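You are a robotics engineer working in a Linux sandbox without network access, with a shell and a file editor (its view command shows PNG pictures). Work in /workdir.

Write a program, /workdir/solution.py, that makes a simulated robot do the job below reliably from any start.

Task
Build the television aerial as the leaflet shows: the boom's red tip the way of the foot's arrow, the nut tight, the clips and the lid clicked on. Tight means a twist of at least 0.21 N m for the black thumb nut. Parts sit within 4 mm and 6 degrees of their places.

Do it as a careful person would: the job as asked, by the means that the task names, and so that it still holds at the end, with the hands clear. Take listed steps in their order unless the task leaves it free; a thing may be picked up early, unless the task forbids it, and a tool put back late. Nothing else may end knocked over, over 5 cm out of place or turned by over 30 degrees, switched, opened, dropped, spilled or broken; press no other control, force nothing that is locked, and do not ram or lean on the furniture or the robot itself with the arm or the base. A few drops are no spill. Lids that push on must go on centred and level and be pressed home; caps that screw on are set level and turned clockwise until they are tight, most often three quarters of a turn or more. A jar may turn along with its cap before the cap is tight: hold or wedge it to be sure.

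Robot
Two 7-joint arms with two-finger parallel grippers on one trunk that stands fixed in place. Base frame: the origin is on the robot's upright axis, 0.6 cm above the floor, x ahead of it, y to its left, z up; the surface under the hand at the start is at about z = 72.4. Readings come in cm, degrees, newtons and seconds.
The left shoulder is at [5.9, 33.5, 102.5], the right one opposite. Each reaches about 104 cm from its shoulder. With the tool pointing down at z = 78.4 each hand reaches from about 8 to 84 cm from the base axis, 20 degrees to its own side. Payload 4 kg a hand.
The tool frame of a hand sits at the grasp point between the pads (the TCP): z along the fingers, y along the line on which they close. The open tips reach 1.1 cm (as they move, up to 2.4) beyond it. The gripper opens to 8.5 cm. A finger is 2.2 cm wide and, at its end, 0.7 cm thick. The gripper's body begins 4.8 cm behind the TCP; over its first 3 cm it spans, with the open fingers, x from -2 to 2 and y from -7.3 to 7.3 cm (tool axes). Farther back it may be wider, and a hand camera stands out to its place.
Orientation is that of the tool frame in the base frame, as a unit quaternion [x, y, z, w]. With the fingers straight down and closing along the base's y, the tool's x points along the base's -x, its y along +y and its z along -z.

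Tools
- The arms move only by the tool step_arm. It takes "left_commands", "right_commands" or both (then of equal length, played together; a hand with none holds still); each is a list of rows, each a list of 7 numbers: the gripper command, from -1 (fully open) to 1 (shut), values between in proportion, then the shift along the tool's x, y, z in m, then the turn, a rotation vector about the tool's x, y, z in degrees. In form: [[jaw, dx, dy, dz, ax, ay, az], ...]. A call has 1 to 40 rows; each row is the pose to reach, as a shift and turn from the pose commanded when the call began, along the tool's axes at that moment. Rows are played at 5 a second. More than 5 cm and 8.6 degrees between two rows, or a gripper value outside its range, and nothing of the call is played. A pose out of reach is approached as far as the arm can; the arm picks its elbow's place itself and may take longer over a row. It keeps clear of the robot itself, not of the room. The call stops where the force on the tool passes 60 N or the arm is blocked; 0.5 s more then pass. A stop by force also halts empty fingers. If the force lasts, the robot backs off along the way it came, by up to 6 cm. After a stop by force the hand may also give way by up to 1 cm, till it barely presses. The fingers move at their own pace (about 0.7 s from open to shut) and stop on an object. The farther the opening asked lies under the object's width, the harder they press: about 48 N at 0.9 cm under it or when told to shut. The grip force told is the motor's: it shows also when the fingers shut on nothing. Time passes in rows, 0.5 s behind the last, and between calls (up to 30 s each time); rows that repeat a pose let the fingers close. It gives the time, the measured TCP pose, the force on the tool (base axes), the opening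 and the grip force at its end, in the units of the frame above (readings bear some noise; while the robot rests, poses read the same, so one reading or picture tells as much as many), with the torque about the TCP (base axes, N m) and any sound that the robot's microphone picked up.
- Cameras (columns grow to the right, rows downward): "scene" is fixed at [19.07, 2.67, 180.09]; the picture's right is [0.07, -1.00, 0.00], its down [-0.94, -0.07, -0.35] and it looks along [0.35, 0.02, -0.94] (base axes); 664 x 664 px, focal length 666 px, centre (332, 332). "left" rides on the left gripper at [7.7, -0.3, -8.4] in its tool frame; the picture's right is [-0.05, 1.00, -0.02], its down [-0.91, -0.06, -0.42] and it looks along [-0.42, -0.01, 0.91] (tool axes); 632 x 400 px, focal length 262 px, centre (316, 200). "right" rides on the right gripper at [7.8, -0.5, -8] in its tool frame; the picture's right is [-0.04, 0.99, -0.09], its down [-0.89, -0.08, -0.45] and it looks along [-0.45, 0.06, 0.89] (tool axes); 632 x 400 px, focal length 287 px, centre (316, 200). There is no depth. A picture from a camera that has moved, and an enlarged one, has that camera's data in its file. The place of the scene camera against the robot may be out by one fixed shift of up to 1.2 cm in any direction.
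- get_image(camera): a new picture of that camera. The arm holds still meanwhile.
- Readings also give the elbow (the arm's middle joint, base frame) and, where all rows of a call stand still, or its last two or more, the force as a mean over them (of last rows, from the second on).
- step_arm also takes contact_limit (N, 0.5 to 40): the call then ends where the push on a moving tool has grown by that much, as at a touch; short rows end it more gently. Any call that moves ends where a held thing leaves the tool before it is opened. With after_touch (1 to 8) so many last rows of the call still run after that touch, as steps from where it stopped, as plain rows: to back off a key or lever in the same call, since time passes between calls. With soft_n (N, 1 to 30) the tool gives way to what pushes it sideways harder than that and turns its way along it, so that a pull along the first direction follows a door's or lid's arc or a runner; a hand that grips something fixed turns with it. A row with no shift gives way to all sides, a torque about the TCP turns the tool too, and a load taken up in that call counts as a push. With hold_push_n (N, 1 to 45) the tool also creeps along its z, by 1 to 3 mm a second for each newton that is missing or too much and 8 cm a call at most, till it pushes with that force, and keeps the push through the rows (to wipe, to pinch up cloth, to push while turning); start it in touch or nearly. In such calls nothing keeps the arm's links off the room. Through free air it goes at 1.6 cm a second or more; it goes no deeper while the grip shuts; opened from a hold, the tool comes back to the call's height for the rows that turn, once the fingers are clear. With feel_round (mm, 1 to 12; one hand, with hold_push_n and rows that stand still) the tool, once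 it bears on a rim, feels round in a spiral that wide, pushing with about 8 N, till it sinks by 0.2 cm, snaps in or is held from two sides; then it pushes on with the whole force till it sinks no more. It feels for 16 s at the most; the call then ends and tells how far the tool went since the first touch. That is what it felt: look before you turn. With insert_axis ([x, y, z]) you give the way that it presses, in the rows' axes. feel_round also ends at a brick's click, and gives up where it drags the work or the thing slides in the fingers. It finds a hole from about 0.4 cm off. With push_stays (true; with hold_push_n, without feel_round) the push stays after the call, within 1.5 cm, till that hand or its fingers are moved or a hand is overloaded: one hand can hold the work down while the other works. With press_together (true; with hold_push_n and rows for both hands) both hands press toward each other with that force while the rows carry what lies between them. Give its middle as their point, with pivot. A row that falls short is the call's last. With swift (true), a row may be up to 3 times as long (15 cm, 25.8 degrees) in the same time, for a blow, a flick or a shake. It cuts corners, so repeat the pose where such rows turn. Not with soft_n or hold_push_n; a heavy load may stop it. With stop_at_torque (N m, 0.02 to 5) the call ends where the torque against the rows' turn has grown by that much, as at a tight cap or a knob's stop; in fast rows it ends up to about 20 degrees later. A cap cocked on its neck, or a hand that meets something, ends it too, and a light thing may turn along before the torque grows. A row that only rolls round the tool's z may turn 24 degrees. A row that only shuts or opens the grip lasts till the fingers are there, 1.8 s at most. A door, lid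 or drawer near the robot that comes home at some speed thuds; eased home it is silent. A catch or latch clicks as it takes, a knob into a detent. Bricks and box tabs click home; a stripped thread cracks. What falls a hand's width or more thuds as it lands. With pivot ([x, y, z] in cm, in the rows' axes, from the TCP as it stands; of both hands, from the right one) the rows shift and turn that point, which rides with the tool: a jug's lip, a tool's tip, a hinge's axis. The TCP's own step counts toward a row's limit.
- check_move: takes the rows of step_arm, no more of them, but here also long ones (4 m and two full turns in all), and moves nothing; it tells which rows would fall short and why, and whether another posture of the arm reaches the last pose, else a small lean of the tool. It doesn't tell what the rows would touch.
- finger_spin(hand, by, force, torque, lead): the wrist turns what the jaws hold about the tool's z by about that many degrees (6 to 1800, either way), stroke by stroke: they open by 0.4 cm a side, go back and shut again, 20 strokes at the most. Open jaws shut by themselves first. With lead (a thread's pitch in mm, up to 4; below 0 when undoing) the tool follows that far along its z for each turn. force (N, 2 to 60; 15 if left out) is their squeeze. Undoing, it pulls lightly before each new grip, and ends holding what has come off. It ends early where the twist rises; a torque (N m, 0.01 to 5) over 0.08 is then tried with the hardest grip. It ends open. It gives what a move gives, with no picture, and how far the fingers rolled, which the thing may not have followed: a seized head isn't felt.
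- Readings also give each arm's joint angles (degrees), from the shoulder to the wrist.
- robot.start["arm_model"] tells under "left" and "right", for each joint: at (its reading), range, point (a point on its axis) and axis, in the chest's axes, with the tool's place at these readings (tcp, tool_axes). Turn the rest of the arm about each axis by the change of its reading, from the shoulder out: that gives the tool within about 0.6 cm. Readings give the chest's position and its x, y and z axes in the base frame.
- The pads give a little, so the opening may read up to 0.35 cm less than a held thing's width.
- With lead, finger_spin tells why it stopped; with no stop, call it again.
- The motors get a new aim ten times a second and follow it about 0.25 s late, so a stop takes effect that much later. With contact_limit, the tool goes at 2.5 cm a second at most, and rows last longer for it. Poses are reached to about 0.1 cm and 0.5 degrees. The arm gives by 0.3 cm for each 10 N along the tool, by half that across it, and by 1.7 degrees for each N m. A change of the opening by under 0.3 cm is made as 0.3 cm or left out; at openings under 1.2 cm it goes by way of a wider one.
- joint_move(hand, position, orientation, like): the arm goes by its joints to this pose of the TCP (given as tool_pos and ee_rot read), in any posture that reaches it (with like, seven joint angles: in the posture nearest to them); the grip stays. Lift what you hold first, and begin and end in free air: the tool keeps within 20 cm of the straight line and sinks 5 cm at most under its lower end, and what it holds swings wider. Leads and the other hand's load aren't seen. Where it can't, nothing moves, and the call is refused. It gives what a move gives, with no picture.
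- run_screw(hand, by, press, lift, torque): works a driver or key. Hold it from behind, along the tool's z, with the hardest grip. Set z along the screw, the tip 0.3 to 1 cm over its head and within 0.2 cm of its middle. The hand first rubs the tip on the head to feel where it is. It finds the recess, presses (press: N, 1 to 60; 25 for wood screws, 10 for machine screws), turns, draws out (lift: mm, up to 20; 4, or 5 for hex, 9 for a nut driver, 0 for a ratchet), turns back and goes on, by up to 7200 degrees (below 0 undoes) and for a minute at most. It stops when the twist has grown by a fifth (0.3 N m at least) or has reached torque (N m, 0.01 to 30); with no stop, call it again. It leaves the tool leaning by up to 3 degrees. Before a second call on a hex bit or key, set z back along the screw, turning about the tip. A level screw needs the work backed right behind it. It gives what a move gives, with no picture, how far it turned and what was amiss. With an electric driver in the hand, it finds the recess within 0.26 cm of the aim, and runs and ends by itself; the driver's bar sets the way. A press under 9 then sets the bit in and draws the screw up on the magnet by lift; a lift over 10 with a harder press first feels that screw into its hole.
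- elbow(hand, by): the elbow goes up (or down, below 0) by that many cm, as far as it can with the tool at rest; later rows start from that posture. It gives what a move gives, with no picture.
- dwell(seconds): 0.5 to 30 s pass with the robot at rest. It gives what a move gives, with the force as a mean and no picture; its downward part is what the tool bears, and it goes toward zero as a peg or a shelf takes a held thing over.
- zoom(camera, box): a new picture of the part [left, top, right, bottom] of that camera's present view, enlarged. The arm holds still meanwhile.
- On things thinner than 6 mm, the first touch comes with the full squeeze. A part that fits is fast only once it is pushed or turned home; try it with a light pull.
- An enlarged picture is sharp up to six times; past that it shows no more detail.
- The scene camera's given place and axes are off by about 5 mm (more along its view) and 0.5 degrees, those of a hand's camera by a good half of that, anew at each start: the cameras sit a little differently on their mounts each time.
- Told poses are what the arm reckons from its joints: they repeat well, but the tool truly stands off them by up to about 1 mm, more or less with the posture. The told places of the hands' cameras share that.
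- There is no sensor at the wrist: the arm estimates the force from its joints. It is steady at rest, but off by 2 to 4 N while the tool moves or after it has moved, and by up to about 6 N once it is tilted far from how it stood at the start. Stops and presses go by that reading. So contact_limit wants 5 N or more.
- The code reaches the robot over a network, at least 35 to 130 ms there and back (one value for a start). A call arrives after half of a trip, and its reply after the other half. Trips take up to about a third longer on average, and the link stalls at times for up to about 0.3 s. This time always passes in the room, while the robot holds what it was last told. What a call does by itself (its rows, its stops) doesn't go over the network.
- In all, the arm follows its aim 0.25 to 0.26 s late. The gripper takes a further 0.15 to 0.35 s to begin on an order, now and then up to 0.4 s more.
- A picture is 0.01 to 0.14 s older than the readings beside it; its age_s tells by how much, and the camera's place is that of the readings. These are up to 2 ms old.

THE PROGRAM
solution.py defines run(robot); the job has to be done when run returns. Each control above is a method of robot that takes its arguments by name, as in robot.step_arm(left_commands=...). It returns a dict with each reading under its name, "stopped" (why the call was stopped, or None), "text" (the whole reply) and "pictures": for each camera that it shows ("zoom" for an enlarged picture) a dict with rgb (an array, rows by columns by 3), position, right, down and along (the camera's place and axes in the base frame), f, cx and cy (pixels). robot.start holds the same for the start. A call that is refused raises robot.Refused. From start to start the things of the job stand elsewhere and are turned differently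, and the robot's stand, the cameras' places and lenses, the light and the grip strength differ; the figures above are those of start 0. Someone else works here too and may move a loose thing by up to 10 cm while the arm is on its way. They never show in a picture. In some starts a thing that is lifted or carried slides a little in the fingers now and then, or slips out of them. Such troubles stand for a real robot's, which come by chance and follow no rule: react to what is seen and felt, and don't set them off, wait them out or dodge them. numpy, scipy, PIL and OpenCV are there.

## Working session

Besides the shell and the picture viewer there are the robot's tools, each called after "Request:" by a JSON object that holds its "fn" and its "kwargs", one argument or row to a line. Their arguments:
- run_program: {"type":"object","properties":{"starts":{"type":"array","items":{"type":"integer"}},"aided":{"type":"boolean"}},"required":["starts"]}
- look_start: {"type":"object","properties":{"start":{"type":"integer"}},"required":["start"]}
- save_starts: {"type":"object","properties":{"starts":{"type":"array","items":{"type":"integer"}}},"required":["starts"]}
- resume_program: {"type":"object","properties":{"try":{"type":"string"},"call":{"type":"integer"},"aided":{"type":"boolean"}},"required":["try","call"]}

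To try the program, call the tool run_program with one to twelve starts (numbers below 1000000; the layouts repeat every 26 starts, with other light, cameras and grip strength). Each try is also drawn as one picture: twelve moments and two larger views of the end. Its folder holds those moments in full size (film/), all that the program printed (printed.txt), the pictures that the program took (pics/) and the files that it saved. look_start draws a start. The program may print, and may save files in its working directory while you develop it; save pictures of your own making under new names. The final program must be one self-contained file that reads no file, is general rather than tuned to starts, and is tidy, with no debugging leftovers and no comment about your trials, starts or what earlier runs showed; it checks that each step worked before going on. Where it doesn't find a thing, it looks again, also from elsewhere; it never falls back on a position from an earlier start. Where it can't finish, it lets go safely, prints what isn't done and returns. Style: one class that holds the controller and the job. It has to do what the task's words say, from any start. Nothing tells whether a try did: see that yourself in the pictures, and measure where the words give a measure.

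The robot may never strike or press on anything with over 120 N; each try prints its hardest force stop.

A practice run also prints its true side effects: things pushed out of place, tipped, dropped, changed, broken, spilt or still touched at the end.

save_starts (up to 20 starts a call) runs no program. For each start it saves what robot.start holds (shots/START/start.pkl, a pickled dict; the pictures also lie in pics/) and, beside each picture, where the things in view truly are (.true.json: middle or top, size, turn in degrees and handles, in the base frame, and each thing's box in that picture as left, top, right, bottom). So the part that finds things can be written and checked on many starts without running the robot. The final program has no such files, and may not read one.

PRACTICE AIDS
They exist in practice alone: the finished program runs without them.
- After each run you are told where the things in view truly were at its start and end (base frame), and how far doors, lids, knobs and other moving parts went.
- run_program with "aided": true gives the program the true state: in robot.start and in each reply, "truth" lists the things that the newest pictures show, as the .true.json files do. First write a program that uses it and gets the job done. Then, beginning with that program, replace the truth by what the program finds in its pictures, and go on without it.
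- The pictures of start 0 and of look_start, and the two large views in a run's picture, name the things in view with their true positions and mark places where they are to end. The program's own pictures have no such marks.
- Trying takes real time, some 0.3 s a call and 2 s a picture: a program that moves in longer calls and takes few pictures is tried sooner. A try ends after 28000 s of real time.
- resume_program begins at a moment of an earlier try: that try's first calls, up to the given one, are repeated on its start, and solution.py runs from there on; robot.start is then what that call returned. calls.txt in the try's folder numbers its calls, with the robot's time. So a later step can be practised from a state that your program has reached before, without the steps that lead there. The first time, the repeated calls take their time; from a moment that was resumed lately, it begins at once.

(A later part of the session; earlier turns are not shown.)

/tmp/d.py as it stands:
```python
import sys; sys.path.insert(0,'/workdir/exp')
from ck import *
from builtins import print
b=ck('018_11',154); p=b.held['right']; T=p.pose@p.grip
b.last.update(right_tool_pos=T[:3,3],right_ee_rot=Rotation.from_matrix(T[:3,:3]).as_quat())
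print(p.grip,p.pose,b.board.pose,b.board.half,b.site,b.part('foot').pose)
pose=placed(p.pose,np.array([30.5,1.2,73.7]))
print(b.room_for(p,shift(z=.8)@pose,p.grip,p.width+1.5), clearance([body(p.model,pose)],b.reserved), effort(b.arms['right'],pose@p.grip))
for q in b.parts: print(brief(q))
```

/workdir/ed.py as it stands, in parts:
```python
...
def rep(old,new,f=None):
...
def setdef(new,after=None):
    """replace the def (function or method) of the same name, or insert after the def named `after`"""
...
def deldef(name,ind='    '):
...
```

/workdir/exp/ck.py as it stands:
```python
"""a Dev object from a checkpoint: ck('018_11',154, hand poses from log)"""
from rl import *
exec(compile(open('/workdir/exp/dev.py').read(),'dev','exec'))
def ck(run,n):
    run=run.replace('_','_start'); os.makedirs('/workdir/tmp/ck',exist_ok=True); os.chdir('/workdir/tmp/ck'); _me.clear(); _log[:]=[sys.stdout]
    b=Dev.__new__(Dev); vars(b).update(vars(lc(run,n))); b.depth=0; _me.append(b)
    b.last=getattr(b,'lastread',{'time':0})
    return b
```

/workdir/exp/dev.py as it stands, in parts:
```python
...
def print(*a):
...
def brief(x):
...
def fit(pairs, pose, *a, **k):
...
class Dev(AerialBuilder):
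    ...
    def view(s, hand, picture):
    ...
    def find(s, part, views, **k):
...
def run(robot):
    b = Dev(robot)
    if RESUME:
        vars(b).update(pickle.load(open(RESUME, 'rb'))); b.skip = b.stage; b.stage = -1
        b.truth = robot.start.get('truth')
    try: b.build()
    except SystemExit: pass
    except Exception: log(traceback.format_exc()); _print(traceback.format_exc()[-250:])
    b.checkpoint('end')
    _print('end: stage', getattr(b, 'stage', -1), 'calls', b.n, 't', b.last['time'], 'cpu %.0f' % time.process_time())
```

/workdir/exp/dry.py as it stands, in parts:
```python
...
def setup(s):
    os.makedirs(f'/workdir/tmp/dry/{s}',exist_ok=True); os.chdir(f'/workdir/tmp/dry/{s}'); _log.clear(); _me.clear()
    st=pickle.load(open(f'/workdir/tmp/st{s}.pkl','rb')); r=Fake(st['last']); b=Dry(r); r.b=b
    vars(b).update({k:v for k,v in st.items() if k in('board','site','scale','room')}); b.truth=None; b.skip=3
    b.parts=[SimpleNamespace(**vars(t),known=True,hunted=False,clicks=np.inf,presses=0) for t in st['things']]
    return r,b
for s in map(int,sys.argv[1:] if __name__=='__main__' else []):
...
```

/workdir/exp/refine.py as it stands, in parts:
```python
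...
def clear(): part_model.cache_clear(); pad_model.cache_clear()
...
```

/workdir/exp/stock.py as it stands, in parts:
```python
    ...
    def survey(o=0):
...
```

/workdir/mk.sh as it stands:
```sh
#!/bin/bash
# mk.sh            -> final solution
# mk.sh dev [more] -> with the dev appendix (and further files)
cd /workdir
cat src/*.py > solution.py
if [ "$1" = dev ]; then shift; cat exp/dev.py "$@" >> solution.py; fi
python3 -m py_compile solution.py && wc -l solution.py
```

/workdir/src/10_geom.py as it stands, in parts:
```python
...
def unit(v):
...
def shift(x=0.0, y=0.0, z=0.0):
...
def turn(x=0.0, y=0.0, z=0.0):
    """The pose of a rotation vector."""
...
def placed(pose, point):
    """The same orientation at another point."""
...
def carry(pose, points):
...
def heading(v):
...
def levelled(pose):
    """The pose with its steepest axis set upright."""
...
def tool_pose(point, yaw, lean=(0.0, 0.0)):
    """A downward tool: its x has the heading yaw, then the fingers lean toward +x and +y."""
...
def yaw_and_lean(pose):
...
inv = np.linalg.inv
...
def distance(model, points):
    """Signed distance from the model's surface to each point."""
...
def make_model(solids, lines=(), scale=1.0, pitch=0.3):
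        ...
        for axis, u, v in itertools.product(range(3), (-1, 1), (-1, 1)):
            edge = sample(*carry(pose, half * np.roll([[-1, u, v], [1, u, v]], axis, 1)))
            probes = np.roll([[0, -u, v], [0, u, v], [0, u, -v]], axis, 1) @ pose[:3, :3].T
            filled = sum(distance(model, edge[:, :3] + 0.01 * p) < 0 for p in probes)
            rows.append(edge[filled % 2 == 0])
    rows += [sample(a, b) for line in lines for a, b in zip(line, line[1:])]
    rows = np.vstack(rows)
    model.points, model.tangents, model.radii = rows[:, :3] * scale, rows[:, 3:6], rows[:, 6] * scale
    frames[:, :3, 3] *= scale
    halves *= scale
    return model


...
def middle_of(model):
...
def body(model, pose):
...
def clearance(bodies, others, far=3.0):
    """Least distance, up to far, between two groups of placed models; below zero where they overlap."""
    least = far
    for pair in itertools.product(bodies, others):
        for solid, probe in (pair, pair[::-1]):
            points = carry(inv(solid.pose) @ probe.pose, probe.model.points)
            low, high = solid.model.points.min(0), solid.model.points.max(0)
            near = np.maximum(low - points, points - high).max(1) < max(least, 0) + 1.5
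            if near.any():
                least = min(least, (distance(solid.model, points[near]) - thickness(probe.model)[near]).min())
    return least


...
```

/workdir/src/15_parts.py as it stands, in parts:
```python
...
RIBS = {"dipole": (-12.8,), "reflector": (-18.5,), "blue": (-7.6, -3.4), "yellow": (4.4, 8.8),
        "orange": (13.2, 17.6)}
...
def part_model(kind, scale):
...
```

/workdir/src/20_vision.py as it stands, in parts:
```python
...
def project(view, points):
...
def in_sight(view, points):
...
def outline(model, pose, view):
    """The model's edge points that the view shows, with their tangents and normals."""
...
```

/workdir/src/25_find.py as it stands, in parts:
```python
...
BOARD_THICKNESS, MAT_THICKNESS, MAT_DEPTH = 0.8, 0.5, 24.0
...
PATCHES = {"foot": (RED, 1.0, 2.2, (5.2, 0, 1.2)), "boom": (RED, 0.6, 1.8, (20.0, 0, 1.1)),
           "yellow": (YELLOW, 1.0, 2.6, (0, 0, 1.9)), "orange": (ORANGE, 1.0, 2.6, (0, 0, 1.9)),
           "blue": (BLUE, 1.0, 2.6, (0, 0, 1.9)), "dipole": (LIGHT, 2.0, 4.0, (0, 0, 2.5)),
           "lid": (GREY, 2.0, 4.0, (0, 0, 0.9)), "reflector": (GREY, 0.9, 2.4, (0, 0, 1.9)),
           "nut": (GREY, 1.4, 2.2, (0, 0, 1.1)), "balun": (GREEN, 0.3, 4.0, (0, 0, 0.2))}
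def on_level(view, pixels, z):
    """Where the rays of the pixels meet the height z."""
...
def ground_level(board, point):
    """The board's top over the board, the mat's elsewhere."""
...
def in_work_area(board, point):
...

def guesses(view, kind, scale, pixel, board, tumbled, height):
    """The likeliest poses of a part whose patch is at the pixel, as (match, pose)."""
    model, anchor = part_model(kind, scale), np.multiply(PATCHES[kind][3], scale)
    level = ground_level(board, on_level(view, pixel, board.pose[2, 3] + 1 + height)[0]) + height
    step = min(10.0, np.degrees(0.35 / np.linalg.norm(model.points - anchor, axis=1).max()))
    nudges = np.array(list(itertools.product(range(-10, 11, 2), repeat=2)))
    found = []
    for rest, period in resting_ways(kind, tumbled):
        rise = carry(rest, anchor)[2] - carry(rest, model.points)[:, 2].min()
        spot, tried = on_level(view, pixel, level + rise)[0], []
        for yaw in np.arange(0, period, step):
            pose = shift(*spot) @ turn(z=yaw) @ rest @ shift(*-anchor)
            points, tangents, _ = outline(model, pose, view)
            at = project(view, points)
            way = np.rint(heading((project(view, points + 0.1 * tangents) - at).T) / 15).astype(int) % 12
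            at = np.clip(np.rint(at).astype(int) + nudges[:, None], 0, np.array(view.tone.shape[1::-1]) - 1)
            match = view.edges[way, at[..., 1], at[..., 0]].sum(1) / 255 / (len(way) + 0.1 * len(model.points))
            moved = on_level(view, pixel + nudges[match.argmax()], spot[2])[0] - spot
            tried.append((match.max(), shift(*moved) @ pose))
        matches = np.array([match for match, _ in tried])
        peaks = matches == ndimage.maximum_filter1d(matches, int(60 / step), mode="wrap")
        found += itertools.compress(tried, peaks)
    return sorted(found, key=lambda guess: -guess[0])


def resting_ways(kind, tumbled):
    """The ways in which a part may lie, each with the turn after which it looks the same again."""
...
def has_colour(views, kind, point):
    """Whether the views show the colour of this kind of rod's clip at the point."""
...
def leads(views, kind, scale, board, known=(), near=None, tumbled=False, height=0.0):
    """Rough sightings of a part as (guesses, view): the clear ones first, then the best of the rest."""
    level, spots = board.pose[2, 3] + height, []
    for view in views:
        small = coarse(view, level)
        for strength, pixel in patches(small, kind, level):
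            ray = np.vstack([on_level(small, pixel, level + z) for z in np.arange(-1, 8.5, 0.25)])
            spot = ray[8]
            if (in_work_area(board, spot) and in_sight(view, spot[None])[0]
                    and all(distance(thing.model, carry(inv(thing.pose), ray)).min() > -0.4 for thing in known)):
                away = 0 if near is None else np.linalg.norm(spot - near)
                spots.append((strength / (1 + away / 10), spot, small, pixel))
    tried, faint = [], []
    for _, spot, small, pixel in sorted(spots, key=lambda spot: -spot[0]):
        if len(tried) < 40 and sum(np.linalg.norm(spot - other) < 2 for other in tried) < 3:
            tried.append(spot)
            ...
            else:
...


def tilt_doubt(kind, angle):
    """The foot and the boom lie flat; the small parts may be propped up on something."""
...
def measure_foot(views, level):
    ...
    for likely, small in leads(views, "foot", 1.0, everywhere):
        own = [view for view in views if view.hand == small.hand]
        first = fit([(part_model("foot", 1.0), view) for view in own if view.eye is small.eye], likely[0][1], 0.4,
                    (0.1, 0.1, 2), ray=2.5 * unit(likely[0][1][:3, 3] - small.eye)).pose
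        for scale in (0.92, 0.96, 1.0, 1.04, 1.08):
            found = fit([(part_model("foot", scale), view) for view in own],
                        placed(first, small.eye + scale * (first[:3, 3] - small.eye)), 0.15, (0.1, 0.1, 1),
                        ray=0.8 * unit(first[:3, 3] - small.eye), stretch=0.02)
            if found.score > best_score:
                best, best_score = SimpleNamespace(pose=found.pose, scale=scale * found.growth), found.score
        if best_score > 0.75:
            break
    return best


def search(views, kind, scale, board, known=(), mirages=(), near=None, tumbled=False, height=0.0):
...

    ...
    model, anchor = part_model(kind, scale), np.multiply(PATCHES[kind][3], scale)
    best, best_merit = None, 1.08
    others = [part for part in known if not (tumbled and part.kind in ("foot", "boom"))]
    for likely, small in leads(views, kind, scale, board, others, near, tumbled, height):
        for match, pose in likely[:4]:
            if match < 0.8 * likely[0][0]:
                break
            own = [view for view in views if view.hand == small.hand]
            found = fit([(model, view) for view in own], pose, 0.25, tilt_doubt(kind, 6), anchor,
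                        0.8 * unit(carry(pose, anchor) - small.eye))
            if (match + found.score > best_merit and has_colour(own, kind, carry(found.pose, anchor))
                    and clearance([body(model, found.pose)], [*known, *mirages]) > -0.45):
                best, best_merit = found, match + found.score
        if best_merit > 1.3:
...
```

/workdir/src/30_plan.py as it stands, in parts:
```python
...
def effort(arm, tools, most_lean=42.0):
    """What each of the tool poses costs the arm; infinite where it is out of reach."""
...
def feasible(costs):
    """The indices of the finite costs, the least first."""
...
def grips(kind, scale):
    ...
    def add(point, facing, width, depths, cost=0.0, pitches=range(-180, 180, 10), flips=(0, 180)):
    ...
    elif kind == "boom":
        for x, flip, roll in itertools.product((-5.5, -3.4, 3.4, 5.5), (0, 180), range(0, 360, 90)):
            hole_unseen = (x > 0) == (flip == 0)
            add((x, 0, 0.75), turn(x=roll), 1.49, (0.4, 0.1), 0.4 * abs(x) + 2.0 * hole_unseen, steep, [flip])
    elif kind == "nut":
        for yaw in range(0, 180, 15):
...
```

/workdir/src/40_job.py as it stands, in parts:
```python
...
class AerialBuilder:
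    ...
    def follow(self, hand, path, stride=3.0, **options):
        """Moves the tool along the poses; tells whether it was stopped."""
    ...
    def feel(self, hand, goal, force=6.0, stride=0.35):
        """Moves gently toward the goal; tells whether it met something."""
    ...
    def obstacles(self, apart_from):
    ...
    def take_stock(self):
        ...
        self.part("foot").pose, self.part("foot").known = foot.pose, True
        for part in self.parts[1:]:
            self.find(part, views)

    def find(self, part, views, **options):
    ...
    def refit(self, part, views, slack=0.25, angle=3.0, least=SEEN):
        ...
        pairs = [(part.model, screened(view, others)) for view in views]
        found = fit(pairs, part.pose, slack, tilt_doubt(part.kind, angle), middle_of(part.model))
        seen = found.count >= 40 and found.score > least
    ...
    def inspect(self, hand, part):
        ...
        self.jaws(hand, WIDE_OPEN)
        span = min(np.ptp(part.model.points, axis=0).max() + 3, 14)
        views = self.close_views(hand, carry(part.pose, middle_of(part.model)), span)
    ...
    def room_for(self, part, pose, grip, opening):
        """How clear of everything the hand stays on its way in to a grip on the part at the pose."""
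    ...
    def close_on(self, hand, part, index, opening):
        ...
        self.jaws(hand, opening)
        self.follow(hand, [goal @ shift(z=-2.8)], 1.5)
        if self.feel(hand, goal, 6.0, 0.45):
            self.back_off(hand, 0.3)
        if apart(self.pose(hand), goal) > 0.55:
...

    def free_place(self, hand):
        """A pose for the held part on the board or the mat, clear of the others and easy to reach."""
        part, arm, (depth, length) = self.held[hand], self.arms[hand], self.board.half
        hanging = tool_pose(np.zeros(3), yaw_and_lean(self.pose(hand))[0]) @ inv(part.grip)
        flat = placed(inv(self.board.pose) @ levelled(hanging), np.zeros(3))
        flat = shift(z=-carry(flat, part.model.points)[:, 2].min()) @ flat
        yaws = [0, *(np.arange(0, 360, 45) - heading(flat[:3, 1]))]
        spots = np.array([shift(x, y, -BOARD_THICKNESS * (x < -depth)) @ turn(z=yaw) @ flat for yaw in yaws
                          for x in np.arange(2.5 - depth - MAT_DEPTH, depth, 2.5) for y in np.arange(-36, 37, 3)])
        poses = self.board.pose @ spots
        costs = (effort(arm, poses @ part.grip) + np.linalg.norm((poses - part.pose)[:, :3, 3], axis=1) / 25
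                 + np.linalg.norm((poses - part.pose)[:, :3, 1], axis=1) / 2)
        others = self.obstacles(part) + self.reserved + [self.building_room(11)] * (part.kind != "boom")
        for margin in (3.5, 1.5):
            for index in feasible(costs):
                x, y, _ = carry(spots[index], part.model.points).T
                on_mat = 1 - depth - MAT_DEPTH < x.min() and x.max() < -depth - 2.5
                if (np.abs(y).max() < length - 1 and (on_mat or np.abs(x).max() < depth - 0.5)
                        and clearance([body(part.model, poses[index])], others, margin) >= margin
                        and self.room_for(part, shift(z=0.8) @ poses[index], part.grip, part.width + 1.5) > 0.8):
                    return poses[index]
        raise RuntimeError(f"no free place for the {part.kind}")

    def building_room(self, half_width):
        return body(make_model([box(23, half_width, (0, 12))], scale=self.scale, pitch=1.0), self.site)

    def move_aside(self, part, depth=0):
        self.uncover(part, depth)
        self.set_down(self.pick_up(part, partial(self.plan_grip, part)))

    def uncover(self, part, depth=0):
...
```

```bash
cd /workdir && grep -n "TONE_STEP\|strips" src/*.py | cut -c1-120 && git status 2>/dev/null | head -3; ls tmp | head -40
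```

```text
src/20_vision.py:4:TONE_STEP = np.float32(1e-4)  # pictures are kept as 16-bit logarithms, so that contrast doesn't depe
src/20_vision.py:10:    return SimpleNamespace(tone=(tone / TONE_STEP).astype(np.uint16), camera=camera, eye=camera[:3, 
src/20_vision.py:34:    return TONE_STEP * cv2.remap(view.tone, project(view, points).astype(np.float32), None, cv2.INTE
src/25_find.py:36:    votes, strips = np.zeros(grid.shape[:2]), grid.reshape(20, -1, 3)
src/25_find.py:39:        seen = np.reshape([in_sight(view, strip) for view in own for strip in strips], (-1, *votes.sha
src/25_find.py:90:        down, right = np.gradient(TONE_STEP * tone, axis=(0, 1))
src/25_find.py:106:    tone = tone[::2, ::2] * TONE_STEP * 100
a.png
b.png
ck
dry
o1
o2
src_v1
st0.pkl
st1.pkl
st11.pkl
st12.pkl
st2.pkl
st26.pkl
st3.pkl
st34.pkl
st4.pkl
st6.pkl
st8.pkl
st9.pkl
stock
```

```bash
cd /workdir && cp -r src tmp/src_v2 && python3 - <<'E'
from ed import *
# bounds
rep('''    frames[:, :3, 3] *= scale
    halves *= scale
    return model
''','''    model.low, model.high = model.points.min(0), model.points.max(0)
    model.middle = (model.low + model.high) / 2
    frames[:, :3, 3] *= scale
    halves *= scale
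    return model
''')
deldef('middle_of','')
import glob,re
for g in glob.glob('src/*.py'):
    s=open(g).read(); s=s.replace('middle_of(part.model)','part.model.middle'); open(g,'w').write(s)
rep('''            low, high = solid.model.points.min(0), solid.model.points.max(0)
            near = np.maximum(low - points, points - high).max(1) < max(least, 0) + 1.5
''','''            reach = max(least, 0) + 1.5
            near = ((points > solid.model.low - reach) & (points < solid.model.high + reach)).all(1)
''')
setdef('''
def depth_in(bodies, points):
    """How deep the deepest of the points lies in one of the placed models."""
    return -min((distance(one.model, carry(inv(one.pose), points)).min() for one in bodies), default=0.0)
''','thickness')
rep("span = min(np.ptp(part.model.points, axis=0).max() + 3, 14)","span = min(max(part.model.high - part.model.low) + 3, 14)")
# search
setdef('''
def edge_match(view, model, pose, moves):
    """How well the model's outline lies on a coarse view's edges after each of the small moves."""
    points, tangents, _ = outline(model, pose, view)
    way = np.rint(heading((project(view, points + 0.1 * tangents) - project(view, points)).T) / 15).astype(int) % 12
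    at = project(view, points @ moves[:, :3, :3].swapaxes(1, 2) + moves[:, None, :3, 3])
    at = np.clip(np.rint(at).astype(int), 0, np.array(view.tone.shape[1::-1]) - 1)
    return view.edges[way, at[..., 1], at[..., 0]].sum(1) / 255 / (len(way) + 0.1 * len(model.points))
''','patches')
setdef('''
def guesses(view, kind, scale, pixel, board, tumbled, height):
    """The likeliest poses of a part whose patch is at the pixel, as (match, pose)."""
    model, anchor = part_model(kind, scale), np.multiply(PATCHES[kind][3], scale)
    level = ground_level(board, on_level(view, pixel, board.pose[2, 3] + 1 + height)[0]) + height
    step = min(10.0, np.degrees(0.35 / np.linalg.norm(model.points - anchor, axis=1).max()))
    nudges = np.array([shift(x, y) for x, y in itertools.product(np.linspace(-1, 1, 11), repeat=2)])
    found = []
    for rest, period in resting_ways(kind, tumbled):
        spot = on_level(view, pixel, level + carry(rest, anchor)[2] - carry(rest, model.points)[:, 2].min())[0]
        poses = [shift(*spot) @ turn(z=yaw) @ rest @ shift(*-anchor) for yaw in np.arange(0, period, step)]
        matches = np.array([edge_match(view, model, pose, nudges) for pose in poses])
        best = matches.max(1)
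        found += [(best[peak], nudges[matches[peak].argmax()] @ poses[peak])
                  for peak in np.flatnonzero(best == ndimage.maximum_filter1d(best, int(60 / step), mode="wrap"))]
    return sorted(found, key=lambda guess: -guess[0])
''')
setdef('''
def propped(views, model, pose, anchor, eye):
    """Of the poses that look alike from the eye, but lie higher or slant, the one that suits the coarse views best."""
    centre, reach = carry(pose, anchor), np.linalg.norm(model.points - anchor, axis=1).max()
    ray = unit(eye - centre)
    hinge = unit(np.cross(pose[:3, (model.high - model.low).argmax()], ray))
    ways = np.array(list(itertools.product(range(-2, 12), range(-round(reach), round(reach) + 1)))) * 0.4
    moves = np.array([shift(*centre + rise * ray) @ turn(*hinge * np.degrees(slant / reach)) @ shift(*-centre)
                      for rise, slant in ways])
    match = sum(edge_match(view, model, pose, moves) for view in views)
    return moves[(match - 0.02 * np.abs(ways).sum(1)).argmax()] @ pose
''','resting_ways')
rep('''            if (in_work_area(board, spot) and in_sight(view, spot[None])[0]
                    and all(distance(thing.model, carry(inv(thing.pose), ray)).min() > -0.4 for thing in known)):
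''','''            if in_work_area(board, spot) and in_sight(view, spot[None])[0] and depth_in(known, ray) < 0.4:
''')
rep('''    best, best_merit = None, 1.08
''','''    best, best_merit, taken = None, 1.08, [*known, *mirages]
''')
rep('''        for match, pose in likely[:4]:
            if match < 0.8 * likely[0][0]:
                break
            own = [view for view in views if view.hand == small.hand]
            found = fit([(model, view) for view in own], pose, 0.25, tilt_doubt(kind, 6), anchor,
                        0.8 * unit(carry(pose, anchor) - small.eye))
            if (match + found.score > best_merit and has_colour(own, kind, carry(found.pose, anchor))
                    and clearance([body(model, found.pose)], [*known, *mirages]) > -0.45):
''','''        own = [view for view in views if view.hand == small.hand]
        for match, pose in likely[:4]:
            if match < 0.8 * likely[0][0]:
                break
            if tumbled:
                pose = propped([view.coarse for view in own], model, pose, anchor, small.eye)
            found = fit([(model, view) for view in own], pose, 0.25, tilt_doubt(kind, 6), anchor,
                        0.8 * unit(carry(pose, anchor) - small.eye))
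            spot = carry(found.pose, anchor)
            if (match + found.score > best_merit and has_colour(own, kind, spot) and depth_in(taken, spot) < 0.1
                    and clearance([body(model, found.pose)], taken) > -0.45):
''')
# boom grips
rep('''        for x, flip, roll in itertools.product((-5.5, -3.4, 3.4, 5.5), (0, 180), range(0, 360, 90)):
            hole_unseen = (x > 0) == (flip == 0)
            add((x, 0, 0.75), turn(x=roll), 1.49, (0.4, 0.1), 0.4 * abs(x) + 2.0 * hole_unseen, steep, [flip])
''','''        for x, flip, roll in itertools.product((-5.5, -3.4, 0, 3.4, 5.5, 6.6), (0, 180), range(0, 360, 90)):
            hole_unseen = x > 0 if flip == 0 else x < 0
            if roll % 180 == 0 or all(abs(x - rib) > 2 for rib in itertools.chain(*RIBS.values())):
                add((x, 0, 0.75), turn(x=roll), 1.49, (0.4, 0.1), 0.4 * abs(x) + 2.0 * hole_unseen, steep, [flip])
''')
rep('''        self.follow(hand, [goal @ shift(z=-2.8)], 1.5)
        if self.feel(hand, goal, 6.0, 0.45):
''','''        if self.feel(hand, goal, 6.0, 0.45):
''')
rep('''        for part in self.parts[1:]:
            self.find(part, views)
''','''        missing = [part for part in self.parts[1:] if not self.find(part, views)]
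        views.clear()
        if missing:
            views = self.survey(4.0)
            for part in missing:
                self.find(part, views)
''')
setdef('''
    def free_place(self, hand):
        """A pose for the held part on the board or the mat, clear of the others and easy to reach."""
        part, (depth, length) = self.held[hand], self.board.half
        hanging = tool_pose(np.zeros(3), yaw_and_lean(self.pose(hand))[0]) @ inv(part.grip)
        flat = placed(inv(self.board.pose) @ levelled(hanging), np.zeros(3))
        flat = shift(z=-carry(flat, part.model.points)[:, 2].min()) @ flat
        yaws = [0, *(np.arange(0, 360, 45) - heading(flat[:3, np.abs(flat[2, :3]).argmin()]))]
        spots = np.array([shift(x, y, -BOARD_THICKNESS * (x < -depth)) @ turn(z=yaw) @ flat for yaw in yaws
                          for x in np.arange(1.25 - depth - MAT_DEPTH, depth, 1.25) for y in np.arange(-36, 37, 3)])
        poses = self.board.pose @ spots
        costs = (effort(self.arms[hand], poses @ part.grip) + np.linalg.norm((poses - part.pose)[:, :3, 3], axis=1) / 25
                 + np.linalg.norm((poses - part.pose)[:, :3, :3], axis=(1, 2)) / 3)
        others = self.obstacles(part) + self.reserved + [self.building_room(11)] * (part.kind != "boom")
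        best, least = None, np.inf
        for index in feasible(costs):
            if costs[index] >= least:
                break
            x, y, _ = carry(spots[index], part.model.points).T
            on_mat = 1 - depth - MAT_DEPTH < x.min() and x.max() < -depth - 2.5
            if np.abs(y).max() < length - 1 and (on_mat or np.abs(x).max() < depth - 0.5):
                room = clearance([body(part.model, poses[index])], others, 3.5)
                total = costs[index] + 0.3 * (3.5 - room) ** 2
                if (room > 0.5 and total < least
                        and self.room_for(part, shift(z=0.8) @ poses[index], part.grip, part.width + 1.5) > 0.5):
                    best, least = poses[index], total
        if best is None:
            raise RuntimeError(f"no free place for the {part.kind}")
        return best
''')
E
grep -n middle_of src/* exp/*.py; cat >> /tmp/d.py <<'E'
t=time.time(); print(brief(b.free_place('right')),time.time()-t)
E
cat >> exp/lib.py <<'E'
def upgrade(*things):
    for t in things:
        for m in (getattr(t,'model',None),getattr(t,'floor',None)):
            if m is not None and not hasattr(m,'low'): m.low,m.high=m.points.min(0),m.points.max(0); m.middle=(m.low+m.high)/2
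E
sed -i 's/^    return b$/    upgrade(b.board,b.room,*b.parts,*b.reserved); return b/' exp/ck.py
sed -i 's/^    return r,b$/    upgrade(b.board,b.room,*b.parts); return r,b/' exp/dry.py
cd exp; OMP_NUM_THREADS=1 python3 /tmp/d.py | tail -2;  (OMP_NUM_THREADS=1 python3 stock.py 018_11 | sed -E 's/\[4[0-9],.*\{\}//' | cut -c1-170) & OMP_NUM_THREADS=1 python3 dry.py 0 9; wait
```

```text
 154    0.0 < free_place P(31.80 1.10 73.72 y86.2 t90.0) cpu 3.1
P(31.80 1.10 73.72 y86.2 t90.0) 3.091186761856079
the aerial is built
0 stage 15 calls 341 t 973 cpu 17 lim 0
the aerial is built
9 stage 15 calls 334 t 932 cpu 17 lim 0
  40    0.0 > take_stock
  40    0.0  find boom  boomP(56.03 4.92 73.68 y86.1 t0.5) ERR [-0.05  0.04  0.07] yaw 86.1/86.0 tilt 0.5/0 z [73.6, 75.6] cpu 3
  40    0.0  find yellow  yellowP(57.21 -35.24 74.77 y116.3 t91.9) ERR [0.02 0.17 0.32] yaw 116.3/115.0 tilt 91.9/90 z [73.6, 75.3] cpu 1
  40    0.0  find yellow  yellowP(77.96 -16.93 74.67 y-100.0 t91.4) ERR [-0.11  0.12  0.23] yaw -100.0/-99.0 tilt 91.4/90 z [73.6, 75.3] cpu 1
  40    0.0  find orange  orangeP(59.40 -21.65 73.54 y73.1 t0.5) ERR [ 0.02 -0.05 -0.09] yaw 73.1/-107.0 tilt 0.5/0 z [73.6, 76.8] cpu 1
  40    0.0  find orange  orangeP(74.98 -24.78 73.58 y66.9 t1.1) ERR [ 0.09 -0.05 -0.05] yaw 66.9/-113.0 tilt 1.1/0 z [73.6, 76.8] cpu 1
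  40    0.0  find blue  blueP(56.69 -25.57 73.75 y75.3 t2.1) ERR [-0.01 -0.01  0.12] yaw 75.3/-105.0 tilt 2.1/0 z [73.6, 76.8] cpu 1
  40    0.0  find blue  blueP(71.90 -32.56 73.51 y86.9 t0.9) ERR [ 0.01 -0.03 -0.12] yaw 86.9/-93.0 tilt 0.9/0 z [73.6, 76.8] cpu 1
  40    0.0  find dipole  dipoleP(70.59 34.19 73.49 y95.3 t0.8) ERR [-0.01 -0.03 -0.08] yaw 95.3/-85.0 tilt 0.8/0 z [73.6, 77.1] cpu 1
  40    0.0  find lid  lidP(61.99 1.58 73.47 y137.8 t0.4) ERR [ 0.1  -0.02 -0.12] yaw 137.8/-42.0 tilt 0.4/0 z [73.6, 75.0] cpu 1
  40    0.0  find reflector  reflectorP(77.81 40.20 73.50 y98.4 t1.4) ERR [ 0.01 -0.06 -0.13] yaw 98.4/-82.0 tilt 1.4/0 z [73.6, 76.8] cpu 7
  40    0.0  find nut  nutP(68.97 -32.82 73.54 y0.0 t0.6) ERR [ 0.08 -0.01 -0.01] yaw 0.0/132.0 tilt 0.6/0 z [73.6, 75.5] cpu 2
  40    0.0  find balun  balunP(63.49 31.49 73.56 y30.4 t1.1) ERR [ 0.08  0.   -0.02] yaw 30.4/31.0 tilt 1.1/0 z [73.6, 75.2] cpu 0
rss 348 cpu 56.207695675
```

```bash
cd /workdir && python3 - <<'E'
s=open('exp/dev.py').read()
s=s.replace("'cpu %.0f' % time.process_time())\n","'cpu %.0f' % time.process_time(), 'MB', __import__('resource').getrusage(0).ru_maxrss // 1024)\n")
open('exp/dev.py','w').write(s)
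E
tail -2 exp/dev.py; rm -rf runs/01[4-7]*/pics runs/01[4-7]*/v; ./mk.sh dev
```

```text
    b.checkpoint('end')
    _print('end: stage', getattr(b, 'stage', -1), 'calls', b.n, 't', b.last['time'], 'cpu %.0f' % time.process_time(), 'MB', __import__('resource').getrusage(0).ru_maxrss // 1024)
1779 solution.py
```

Request:
{"fn": "run_program", "kwargs": {
  "starts": [0,2,3,4,7,8,10,11,12],
  "aided": true
}}

```text
start 0: the program ran to its end; ended at 1147 s after 545 calls; force stops 0; side effects: none; picture: runs/020_start0/film.png
truly, at the start (base frame, cm): aerial foot middle [69.3, 11.4, 77.3], turned 166.0 degrees; aerial boom middle [50.9, 8.5, 74.2], turned 90.0 degrees; green balun board middle [56.1, 34.4, 74.0], turned -158.0 degrees; black thumb nut middle [59.9, -6.9, 74.1], turned 111.0 degrees; long reflector rod middle [64.1, 48.0, 74.0], turned -89.0 degrees; folded dipole loop middle [55.8, -18.6, 74.9], turned -104.0 degrees; grey dipole lid middle [56.5, 20.9, 73.9], turned -98.0 degrees; blue director rod middle [61.7, 37.9, 74.7], turned -87.0 degrees; blue director rod middle [70.5, -33.5, 73.4], turned -100.0 degrees; yellow director rod middle [71.5, -14.3, 74.0], turned -11.0 degrees; yellow director rod middle [52.0, -27.3, 74.7], turned -80.0 degrees; orange director rod middle [34.8, -10.3, 73.2], turned 138.0 degrees; orange director rod middle [59.0, -33.9, 73.2], turned -82.0 degrees; green work board middle [61.7, 8.7, 72.8], turned -90.0 degrees
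truly, at the end (base frame, cm): aerial foot middle [35.2, 3.0, 76.5], turned 91.0 degrees; aerial boom middle [35.2, 3.4, 79.0], turned 91.0 degrees; black thumb nut middle [35.2, 3.0, 80.4], turned -85.0 degrees; long reflector rod middle [35.6, -15.7, 80.0], turned 89.0 degrees; folded dipole loop middle [35.5, -9.9, 80.2], turned -89.0 degrees; grey dipole lid middle [35.5, -9.9, 82.1], turned -89.0 degrees; blue director rod middle [35.3, -0.3, 80.0], turned -89.0 degrees; blue director rod middle [35.4, -4.6, 80.0], turned -89.0 degrees; yellow director rod middle [35.0, 12.1, 80.0], turned -89.0 degrees; yellow director rod middle [35.1, 7.6, 80.0], turned -88.0 degrees; orange director rod middle [34.9, 16.6, 80.0], turned -89.0 degrees; orange director rod middle [34.8, 21.0, 80.0], turned -89.0 degrees; red valve middle [58.8, 56.9, 76.4], turned -110.0 degrees; tall glass valve middle [64.8, 56.9, 78.1], turned -120.0 degrees; black metal valve middle [58.9, 62.7, 76.2], turned -50.0 degrees
[543] the aerial is built
end: stage 15 calls 545 t 1146.9 cpu 72 MB 373

start 2: the program ran to its end; ended at 1192 s after 590 calls; force stops 0; side effects: none; picture: runs/020_start2/film.png
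truly, at the start (base frame, cm): aerial foot middle [76.3, 19.4, 77.5], turned 95.0 degrees; aerial boom middle [60.5, 10.8, 74.5], turned 92.0 degrees; green balun board middle [65.6, 29.4, 74.3], turned -17.0 degrees; black thumb nut middle [69.7, -5.1, 74.4], turned 116.0 degrees; long reflector rod middle [80.2, 49.6, 74.3], turned 86.0 degrees; folded dipole loop middle [70.7, 44.6, 75.1], turned -71.0 degrees; grey dipole lid middle [72.8, 37.6, 74.2], turned 125.0 degrees; blue director rod middle [63.2, -17.1, 75.0], turned 93.0 degrees; blue director rod middle [84.4, -26.5, 74.3], turned -123.0 degrees; yellow director rod middle [58.9, -35.0, 73.5], turned 113.0 degrees; yellow director rod middle [61.8, -22.0, 75.0], turned 67.0 degrees; orange director rod middle [63.8, -11.4, 75.0], turned 101.0 degrees; orange director rod middle [65.1, 4.9, 74.3], turned -7.0 degrees; red valve middle [66.7, 56.9, 76.9], turned -108.0 degrees; green work board middle [71.5, 12.3, 73.1], turned -89.0 degrees
truly, at the end (base frame, cm): aerial foot middle [44.4, 2.9, 76.7], turned 91.0 degrees; aerial boom middle [44.4, 3.2, 79.1], turned 92.0 degrees; black thumb nut middle [44.4, 2.9, 80.6], turned -153.0 degrees; long reflector rod middle [44.9, -15.5, 80.2], turned 91.0 degrees; folded dipole loop middle [44.7, -9.8, 80.3], turned -88.0 degrees; grey dipole lid middle [44.7, -9.8, 82.2], turned 92.0 degrees; blue director rod middle [44.6, -4.6, 80.2], turned 92.0 degrees; blue director rod middle [44.5, -0.5, 80.2], turned -88.0 degrees; yellow director rod middle [44.2, 11.6, 80.2], turned -88.0 degrees; yellow director rod middle [44.3, 7.3, 80.2], turned 92.0 degrees; orange director rod middle [43.9, 20.4, 80.2], turned 92.0 degrees; orange director rod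 middle [44.0, 16.0, 80.2], turned 92.0 degrees; red valve middle [66.7, 56.9, 76.9], turned -108.0 degrees; black metal valve middle [62.2, 64.4, 76.1], turned -46.0 degrees; tall glass valve middle [72.9, 57.1, 78.6], turned -118.0 degrees
[588] the aerial is built
end: stage 15 calls 590 t 1191.5 cpu 90 MB 396

start 3: the program ran to its end; ended at 1193 s after 454 calls; force stops 0; side effects: none; picture: runs/020_start3/film.png
truly, at the start (base frame, cm): aerial foot middle [66.3, 17.9, 77.4], turned 136.0 degrees; aerial boom middle [50.7, 9.7, 74.5], turned 94.0 degrees; green balun board middle [56.3, 52.3, 74.0], turned -104.0 degrees; black thumb nut middle [57.8, -7.2, 74.4], turned -148.0 degrees; long reflector rod middle [59.7, 46.9, 74.3], turned -74.0 degrees; folded dipole loop middle [59.6, 41.7, 75.2], turned 94.0 degrees; grey dipole lid middle [64.1, 36.2, 74.2], turned -160.0 degrees; blue director rod middle [55.4, -18.6, 75.0], turned -120.0 degrees; blue director rod middle [69.3, -31.8, 73.7], turned -101.0 degrees; yellow director rod middle [68.7, -12.4, 75.0], turned 82.0 degrees; yellow director rod middle [51.1, -31.7, 74.1], turned -86.0 degrees; orange director rod middle [58.2, -14.9, 75.0], turned 86.0 degrees; orange director rod middle [72.1, -19.1, 75.0], turned 50.0 degrees; green work board middle [61.9, 10.9, 73.2], turned -86.0 degrees; tall glass valve middle [61.2, 58.9, 78.7], turned -116.0 degrees; red valve middle [55.0, 58.5, 77.0], turned -106.0 degrees
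truly, at the end (base frame, cm): aerial foot middle [35.1, 2.7, 76.7], turned 94.0 degrees; aerial boom middle [35.1, 3.1, 79.0], turned 95.0 degrees; black thumb nut middle [35.1, 2.7, 80.3], turned 102.0 degrees; long reflector rod middle [36.8, -14.8, 80.0], turned 94.0 degrees; folded dipole loop middle [36.3, -9.4, 80.1], turned 95.0 degrees; grey dipole lid middle [36.3, -9.4, 81.9], turned -85.0 degrees; blue director rod middle [35.8, -4.4, 80.0], turned -85.0 degrees; blue director rod middle [62.0, -24.2, 74.3], turned 137.0 degrees; yellow director rod middle [68.7, -12.4, 75.0], turned 82.0 degrees; yellow director rod middle [51.1, -31.8, 74.0], turned -86.0 degrees; orange director rod middle [58.2, -14.9, 75.0], turned 86.0 degrees; orange director rod middle [72.1, -19.1, 75.0], turned 50.0 degrees
[374] setback: no way to grip the blue
[387] setback: no way to grip the blue
[400] setback: no way to grip the blue
[413] setback: no way to grip the blue
[426] setback: no way to grip the blue
[439] setback: no way to grip the blue
[452] setback: no way to grip the blue
[452] not done: blue, yellow, yellow, orange, orange
end: stage 11 calls 454 t 1192.5 cpu 356 MB 397

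start 4: the program ran to its end; ended at 1289 s after 605 calls; force stops 0; side effects: none; picture: runs/020_start4/film.png
truly, at the start (base frame, cm): aerial foot middle [69.2, 17.0, 79.0], turned -11.0 degrees; aerial boom middle [56.9, 13.1, 75.8], turned 96.0 degrees; green balun board middle [61.8, 34.7, 75.6], turned 151.0 degrees; black thumb nut middle [68.3, -26.5, 74.9], turned 9.0 degrees; long reflector rod middle [60.1, 55.9, 75.6], turned -92.0 degrees; folded dipole loop middle [65.1, 45.3, 76.5], turned 93.0 degrees; grey dipole lid middle [68.8, 39.7, 75.5], turned -130.0 degrees; blue director rod middle [62.9, -12.3, 76.3], turned 99.0 degrees; blue director rod middle [80.8, -27.8, 74.8], turned 123.0 degrees; yellow director rod middle [66.2, -4.6, 75.6], turned 40.0 degrees; yellow director rod middle [62.0, -21.5, 76.3], turned 109.0 degrees; orange director rod middle [53.6, -7.5, 74.8], turned -175.0 degrees; orange director rod middle [79.9, -8.0, 75.6], turned -124.0 degrees; green work board middle [67.5, 14.5, 74.4], turned -84.0 degrees
truly, at the end (base frame, cm): aerial foot middle [41.9, 2.9, 78.2], turned 95.0 degrees; aerial boom middle [41.8, 3.1, 80.7], turned 96.0 degrees; black thumb nut middle [41.9, 2.9, 82.2], turned -30.0 degrees; long reflector rod middle [43.8, -16.4, 81.8], turned 96.0 degrees; folded dipole loop middle [43.2, -10.5, 82.0], turned 96.0 degrees; grey dipole lid middle [43.2, -10.5, 84.0], turned -84.0 degrees; blue director rod middle [42.6, -5.1, 81.8], turned 96.0 degrees; blue director rod middle [42.2, -0.7, 81.8], turned -85.0 degrees; yellow director rod middle [41.4, 7.4, 81.8], turned -84.0 degrees; yellow director rod middle [41.0, 12.0, 81.8], turned 96.0 degrees; orange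 director rod middle [40.5, 16.5, 81.8], turned -84.0 degrees; orange director rod middle [40.1, 21.1, 81.8], turned -84.0 degrees; red valve middle [59.3, 61.8, 78.2], turned -104.0 degrees; black metal valve middle [58.7, 67.9, 78.0], turned -44.0 degrees; tall glass valve middle [70.5, 61.9, 79.4], turned -148.0 degrees
[488] setback: no way to grip the orange
[603] the aerial is built
end: stage 15 calls 605 t 1289.4 cpu 102 MB 437

start 7: the program ran to its end; ended at 1129 s after 552 calls; force stops 0; side effects: none; picture: runs/020_start7/film.png
truly, at the start (base frame, cm): aerial foot middle [66.3, 4.6, 78.7], turned 147.0 degrees; aerial boom middle [52.3, 3.2, 75.4], turned 95.0 degrees; green balun board middle [55.1, 23.7, 75.2], turned -169.0 degrees; black thumb nut middle [63.1, -25.9, 75.4], turned 104.0 degrees; long reflector rod middle [63.7, 43.6, 76.0], turned -90.0 degrees; folded dipole loop middle [61.0, 37.0, 76.1], turned 102.0 degrees; grey dipole lid middle [62.6, 29.7, 75.1], turned -170.0 degrees; blue director rod middle [41.7, -23.3, 74.5], turned 169.0 degrees; blue director rod middle [70.9, -29.3, 76.0], turned 105.0 degrees; yellow director rod middle [72.7, -18.2, 76.0], turned 132.0 degrees; yellow director rod middle [61.0, -37.5, 75.2], turned -85.0 degrees; orange director rod middle [51.4, -36.1, 75.2], turned -175.0 degrees; orange director rod middle [73.6, -24.2, 76.0], turned 96.0 degrees; green work board middle [63.2, 4.5, 74.0], turned -85.0 degrees
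truly, at the end (base frame, cm): aerial foot middle [36.2, 3.0, 77.9], turned 95.0 degrees; aerial boom middle [36.2, 3.2, 80.4], turned 95.0 degrees; black thumb nut middle [36.2, 3.0, 81.9], turned -110.0 degrees; long reflector rod middle [37.9, -16.4, 81.5], turned -85.0 degrees; folded dipole loop middle [37.4, -10.4, 81.7], turned 95.0 degrees; grey dipole lid middle [37.4, -10.4, 83.7], turned -85.0 degrees; blue director rod middle [36.9, -5.0, 81.5], turned -85.0 degrees; blue director rod middle [36.5, -0.6, 81.5], turned 95.0 degrees; yellow director rod middle [35.8, 7.5, 81.5], turned 96.0 degrees; yellow director rod middle [35.4, 12.1, 81.5], turned -85.0 degrees; orange director rod middle [35.0, 16.7, 81.5], turned -85.0 degrees; orange director rod middle [34.6, 21.3, 81.5], turned 95.0 degrees; red valve middle [51.1, 52.9, 77.3], turned -99.0 degrees; tall glass valve middle [61.9, 52.5, 79.6], turned -115.0 degrees; green work board middle [63.2, 4.5, 74.0], turned -85.0 degrees
[550] the aerial is built
end: stage 15 calls 552 t 1128.6 cpu 116 MB 407

start 8: the program ran to its end; ended at 1298 s after 656 calls; force stops 0; side effects: none; picture: runs/020_start8/film.png
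truly, at the start (base frame, cm): aerial foot middle [64.2, 26.3, 78.1], turned 22.0 degrees; aerial boom middle [53.5, 15.7, 75.0], turned 95.0 degrees; green balun board middle [59.1, 52.7, 74.8], turned -11.0 degrees; black thumb nut middle [59.9, -5.4, 75.0], turned 165.0 degrees; long reflector rod middle [59.6, 49.6, 75.6], turned 92.0 degrees; folded dipole loop middle [61.9, 45.7, 75.7], turned 95.0 degrees; grey dipole lid middle [67.3, 39.4, 74.7], turned 7.0 degrees; blue director rod middle [52.1, -15.1, 74.8], turned -175.0 degrees; blue director rod middle [63.7, -27.3, 74.3], turned -122.0 degrees; yellow director rod middle [74.8, -10.9, 74.9], turned 112.0 degrees; yellow director rod middle [57.6, -27.5, 74.5], turned -138.0 degrees; orange director rod middle [60.9, -12.6, 75.6], turned 41.0 degrees; orange director rod middle [84.7, -26.5, 74.1], turned 135.0 degrees; green work board middle [64.5, 14.3, 73.7], turned -85.0 degrees; red valve middle [56.9, 61.9, 77.4], turned -105.0 degrees; tall glass valve middle [63.0, 62.5, 79.0], turned -115.0 degrees
truly, at the end (base frame, cm): aerial foot middle [38.6, 2.9, 77.3], turned 96.0 degrees; aerial boom middle [38.6, 3.1, 79.6], turned 95.0 degrees; black thumb nut middle [38.6, 2.9, 81.0], turned 175.0 degrees; long reflector rod middle [40.3, -15.2, 80.7], turned 95.0 degrees; folded dipole loop middle [39.8, -9.7, 80.8], turned 95.0 degrees; grey dipole lid middle [39.8, -9.7, 82.7], turned 95.0 degrees; blue director rod middle [39.3, -4.6, 80.7], turned 95.0 degrees; blue director rod middle [39.0, -0.5, 80.7], turned -85.0 degrees; yellow director rod middle [38.3, 7.1, 80.7], turned -85.0 degrees; yellow director rod middle [37.9, 11.4, 80.7], turned -85.0 degrees; orange director rod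 middle [37.5, 15.7, 80.7], turned 96.0 degrees; orange director rod middle [37.1, 20.0, 80.7], turned -84.0 degrees; red valve middle [56.9, 61.9, 77.4], turned -105.0 degrees; tall glass valve middle [63.0, 62.5, 79.0], turned -115.0 degrees
[266] setback: the reflector doesn't go into its seat
[301] setback: the balun slipped out of the fingers
[400] setback: the blue slipped out of the fingers
[655] the aerial is built
end: stage 15 calls 656 t 1298.1 cpu 115 MB 415

start 10: the program ran to its end; ended at 1145 s after 505 calls; force stops 0; side effects: none; picture: runs/020_start10/film.png
truly, at the start (base frame, cm): aerial foot middle [69.9, 8.7, 78.4], turned -40.0 degrees; aerial boom middle [52.8, 6.1, 75.2], turned 93.0 degrees; green balun board middle [58.2, 29.7, 75.1], turned -2.0 degrees; black thumb nut middle [59.4, 21.7, 75.2], turned -161.0 degrees; long reflector rod middle [63.6, 45.9, 75.1], turned 75.0 degrees; folded dipole loop middle [62.6, 39.3, 76.0], turned -91.0 degrees; grey dipole lid middle [69.0, 31.5, 75.0], turned -145.0 degrees; blue director rod middle [57.2, -16.6, 75.8], turned 94.0 degrees; blue director rod middle [78.7, -29.5, 75.1], turned -110.0 degrees; yellow director rod middle [74.9, -15.9, 75.1], turned -159.0 degrees; yellow director rod middle [42.5, -15.2, 74.3], turned -111.0 degrees; orange director rod middle [56.1, -21.7, 75.8], turned 88.0 degrees; orange director rod middle [62.6, -34.2, 74.9], turned -88.0 degrees; red valve middle [58.2, 54.8, 77.6], turned -107.0 degrees; green work board middle [63.5, 6.8, 73.9], turned -87.0 degrees; tall glass valve middle [64.2, 55.0, 79.2], turned -117.0 degrees
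truly, at the end (base frame, cm): aerial foot middle [37.3, 2.8, 77.7], turned 91.0 degrees; aerial boom middle [37.3, 3.1, 80.2], turned 91.0 degrees; black thumb nut middle [37.3, 2.8, 81.7], turned 39.0 degrees; long reflector rod middle [37.6, -16.4, 81.3], turned 91.0 degrees; folded dipole loop middle [37.5, -10.5, 81.4], turned -89.0 degrees; grey dipole lid middle [37.5, -10.5, 83.4], turned -89.0 degrees; blue director rod middle [37.4, -5.1, 81.3], turned 91.0 degrees; blue director rod middle [37.4, -0.8, 81.3], turned -89.0 degrees; yellow director rod middle [37.2, 11.9, 81.3], turned -89.0 degrees; yellow director rod middle [37.2, 7.3, 81.3], turned -89.0 degrees; orange director rod middle [37.1, 16.4, 81.3], turned 91.0 degrees; orange director rod middle [37.0, 21.0, 81.3], turned -89.0 degrees; red valve middle [58.2, 54.8, 77.6], turned -107.0 degrees; black metal valve middle [57.9, 60.6, 77.4], turned -47.0 degrees; tall glass valve middle [64.2, 55.0, 79.2], turned -117.0 degrees; gold valve middle [57.7, 66.5, 77.6], turned -77.0 degrees
[504] the aerial is built
end: stage 15 calls 505 t 1144.5 cpu 70 MB 367

start 11: the program ran to its end; ended at 1246 s after 681 calls; force stops 0; side effects: none; picture: runs/020_start11/film.png
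truly, at the start (base frame, cm): aerial foot middle [73.1, 18.0, 77.9], turned 163.0 degrees; aerial boom middle [56.1, 5.2, 74.6], turned 86.0 degrees; green balun board middle [63.4, 31.5, 74.4], turned 31.0 degrees; black thumb nut middle [68.9, -32.8, 74.5], turned 132.0 degrees; long reflector rod middle [77.8, 40.3, 75.2], turned -82.0 degrees; folded dipole loop middle [70.6, 34.2, 75.3], turned -85.0 degrees; grey dipole lid middle [61.9, 1.6, 74.3], turned -42.0 degrees; blue director rod middle [56.7, -25.5, 75.2], turned -105.0 degrees; blue director rod middle [71.9, -32.5, 75.2], turned -93.0 degrees; yellow director rod middle [77.8, -18.6, 74.4], turned -99.0 degrees; yellow director rod middle [56.5, -34.0, 74.4], turned 115.0 degrees; orange director rod middle [59.4, -21.6, 75.2], turned -107.0 degrees; orange director rod middle [74.9, -24.7, 75.2], turned -113.0 degrees; green work board middle [67.3, 4.8, 73.2], turned -94.0 degrees
truly, at the end (base frame, cm): aerial foot middle [44.0, 9.7, 77.1], turned 85.0 degrees; aerial boom middle [44.1, 10.1, 79.7], turned 85.0 degrees; black thumb nut middle [44.0, 9.7, 81.2], turned -63.0 degrees; long reflector rod middle [42.5, -9.7, 80.8], turned -95.0 degrees; folded dipole loop middle [43.0, -3.7, 81.0], turned -95.0 degrees; grey dipole lid middle [43.0, -3.7, 83.0], turned -95.0 degrees; blue director rod middle [43.7, 6.2, 80.8], turned -95.0 degrees; blue director rod middle [43.4, 1.8, 80.8], turned -94.0 degrees; yellow director rod middle [44.4, 14.4, 80.8], turned -95.0 degrees; yellow director rod middle [44.8, 19.1, 80.8], turned -95.0 degrees; orange director rod middle [45.1, 23.7, 80.8], turned -94.0 degrees; orange director rod middle [45.5, 28.4, 80.8], turned -94.0 degrees;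 red valve middle [67.4, 53.1, 76.9], turned -114.0 degrees; black metal valve middle [67.7, 58.9, 76.7], turned -54.0 degrees; tall glass valve middle [73.3, 52.7, 78.5], turned -124.0 degrees
[155] setback: the aerial has been moved
[454] setback: the blue doesn't go into its seat
[679] the aerial is built
end: stage 15 calls 681 t 1245.9 cpu 106 MB 399

start 12: the program ran to its end; ended at 1096 s after 559 calls; force stops 0; side effects: none; picture: runs/020_start12/film.png
truly, at the start (base frame, cm): aerial foot middle [71.3, -8.9, 77.5], turned 146.0 degrees; aerial boom middle [55.1, -7.5, 74.4], turned 85.0 degrees; green balun board middle [61.3, 7.9, 74.3], turned -60.0 degrees; black thumb nut middle [57.5, -24.2, 74.4], turned -106.0 degrees; long reflector rod middle [68.2, 31.8, 74.3], turned -59.0 degrees; folded dipole loop middle [69.7, 22.9, 75.1], turned -80.0 degrees; grey dipole lid middle [70.1, 15.2, 74.1], turned 114.0 degrees; blue director rod middle [72.3, -34.4, 75.0], turned -94.0 degrees; blue director rod middle [76.7, -39.7, 74.3], turned -109.0 degrees; yellow director rod middle [58.3, -37.5, 75.0], turned -107.0 degrees; yellow director rod middle [53.5, -42.6, 75.0], turned -93.0 degrees; orange director rod middle [58.6, -30.5, 75.0], turned -89.0 degrees; orange director rod middle [62.0, -50.4, 73.6], turned -142.0 degrees; green work board middle [66.5, -8.2, 73.1], turned -95.0 degrees
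truly, at the end (base frame, cm): aerial foot middle [39.9, 3.1, 76.8], turned 86.0 degrees; aerial boom middle [39.9, 3.3, 79.2], turned 86.0 degrees; black thumb nut middle [39.9, 3.1, 80.6], turned -99.0 degrees; long reflector rod middle [38.5, -15.5, 80.2], turned 86.0 degrees; folded dipole loop middle [38.9, -9.8, 80.4], turned -94.0 degrees; grey dipole lid middle [38.9, -9.8, 82.3], turned 86.0 degrees; blue director rod middle [39.3, -4.6, 80.2], turned -94.0 degrees; blue director rod middle [39.6, -0.4, 80.2], turned -93.0 degrees; yellow director rod middle [40.2, 7.4, 80.2], turned -94.0 degrees; yellow director rod middle [40.5, 11.9, 80.2], turned -94.0 degrees; orange director rod middle [40.8, 16.3, 80.2], turned -94.0 degrees; orange director rod middle [41.2, 20.7, 80.2], turned -94.0 degrees; red valve middle [66.4, 39.0, 76.8], turned -115.0 degrees; green work board middle [66.5, -8.2, 73.1], turned -95.0 degrees; black metal valve middle [66.9, 44.9, 76.6], turned -55.0 degrees; gold valve middle [67.4, 50.9, 76.8], turned -85.0 degrees
[557] the aerial is built
end: stage 15 calls 559 t 1095.5 cpu 65 MB 397
```

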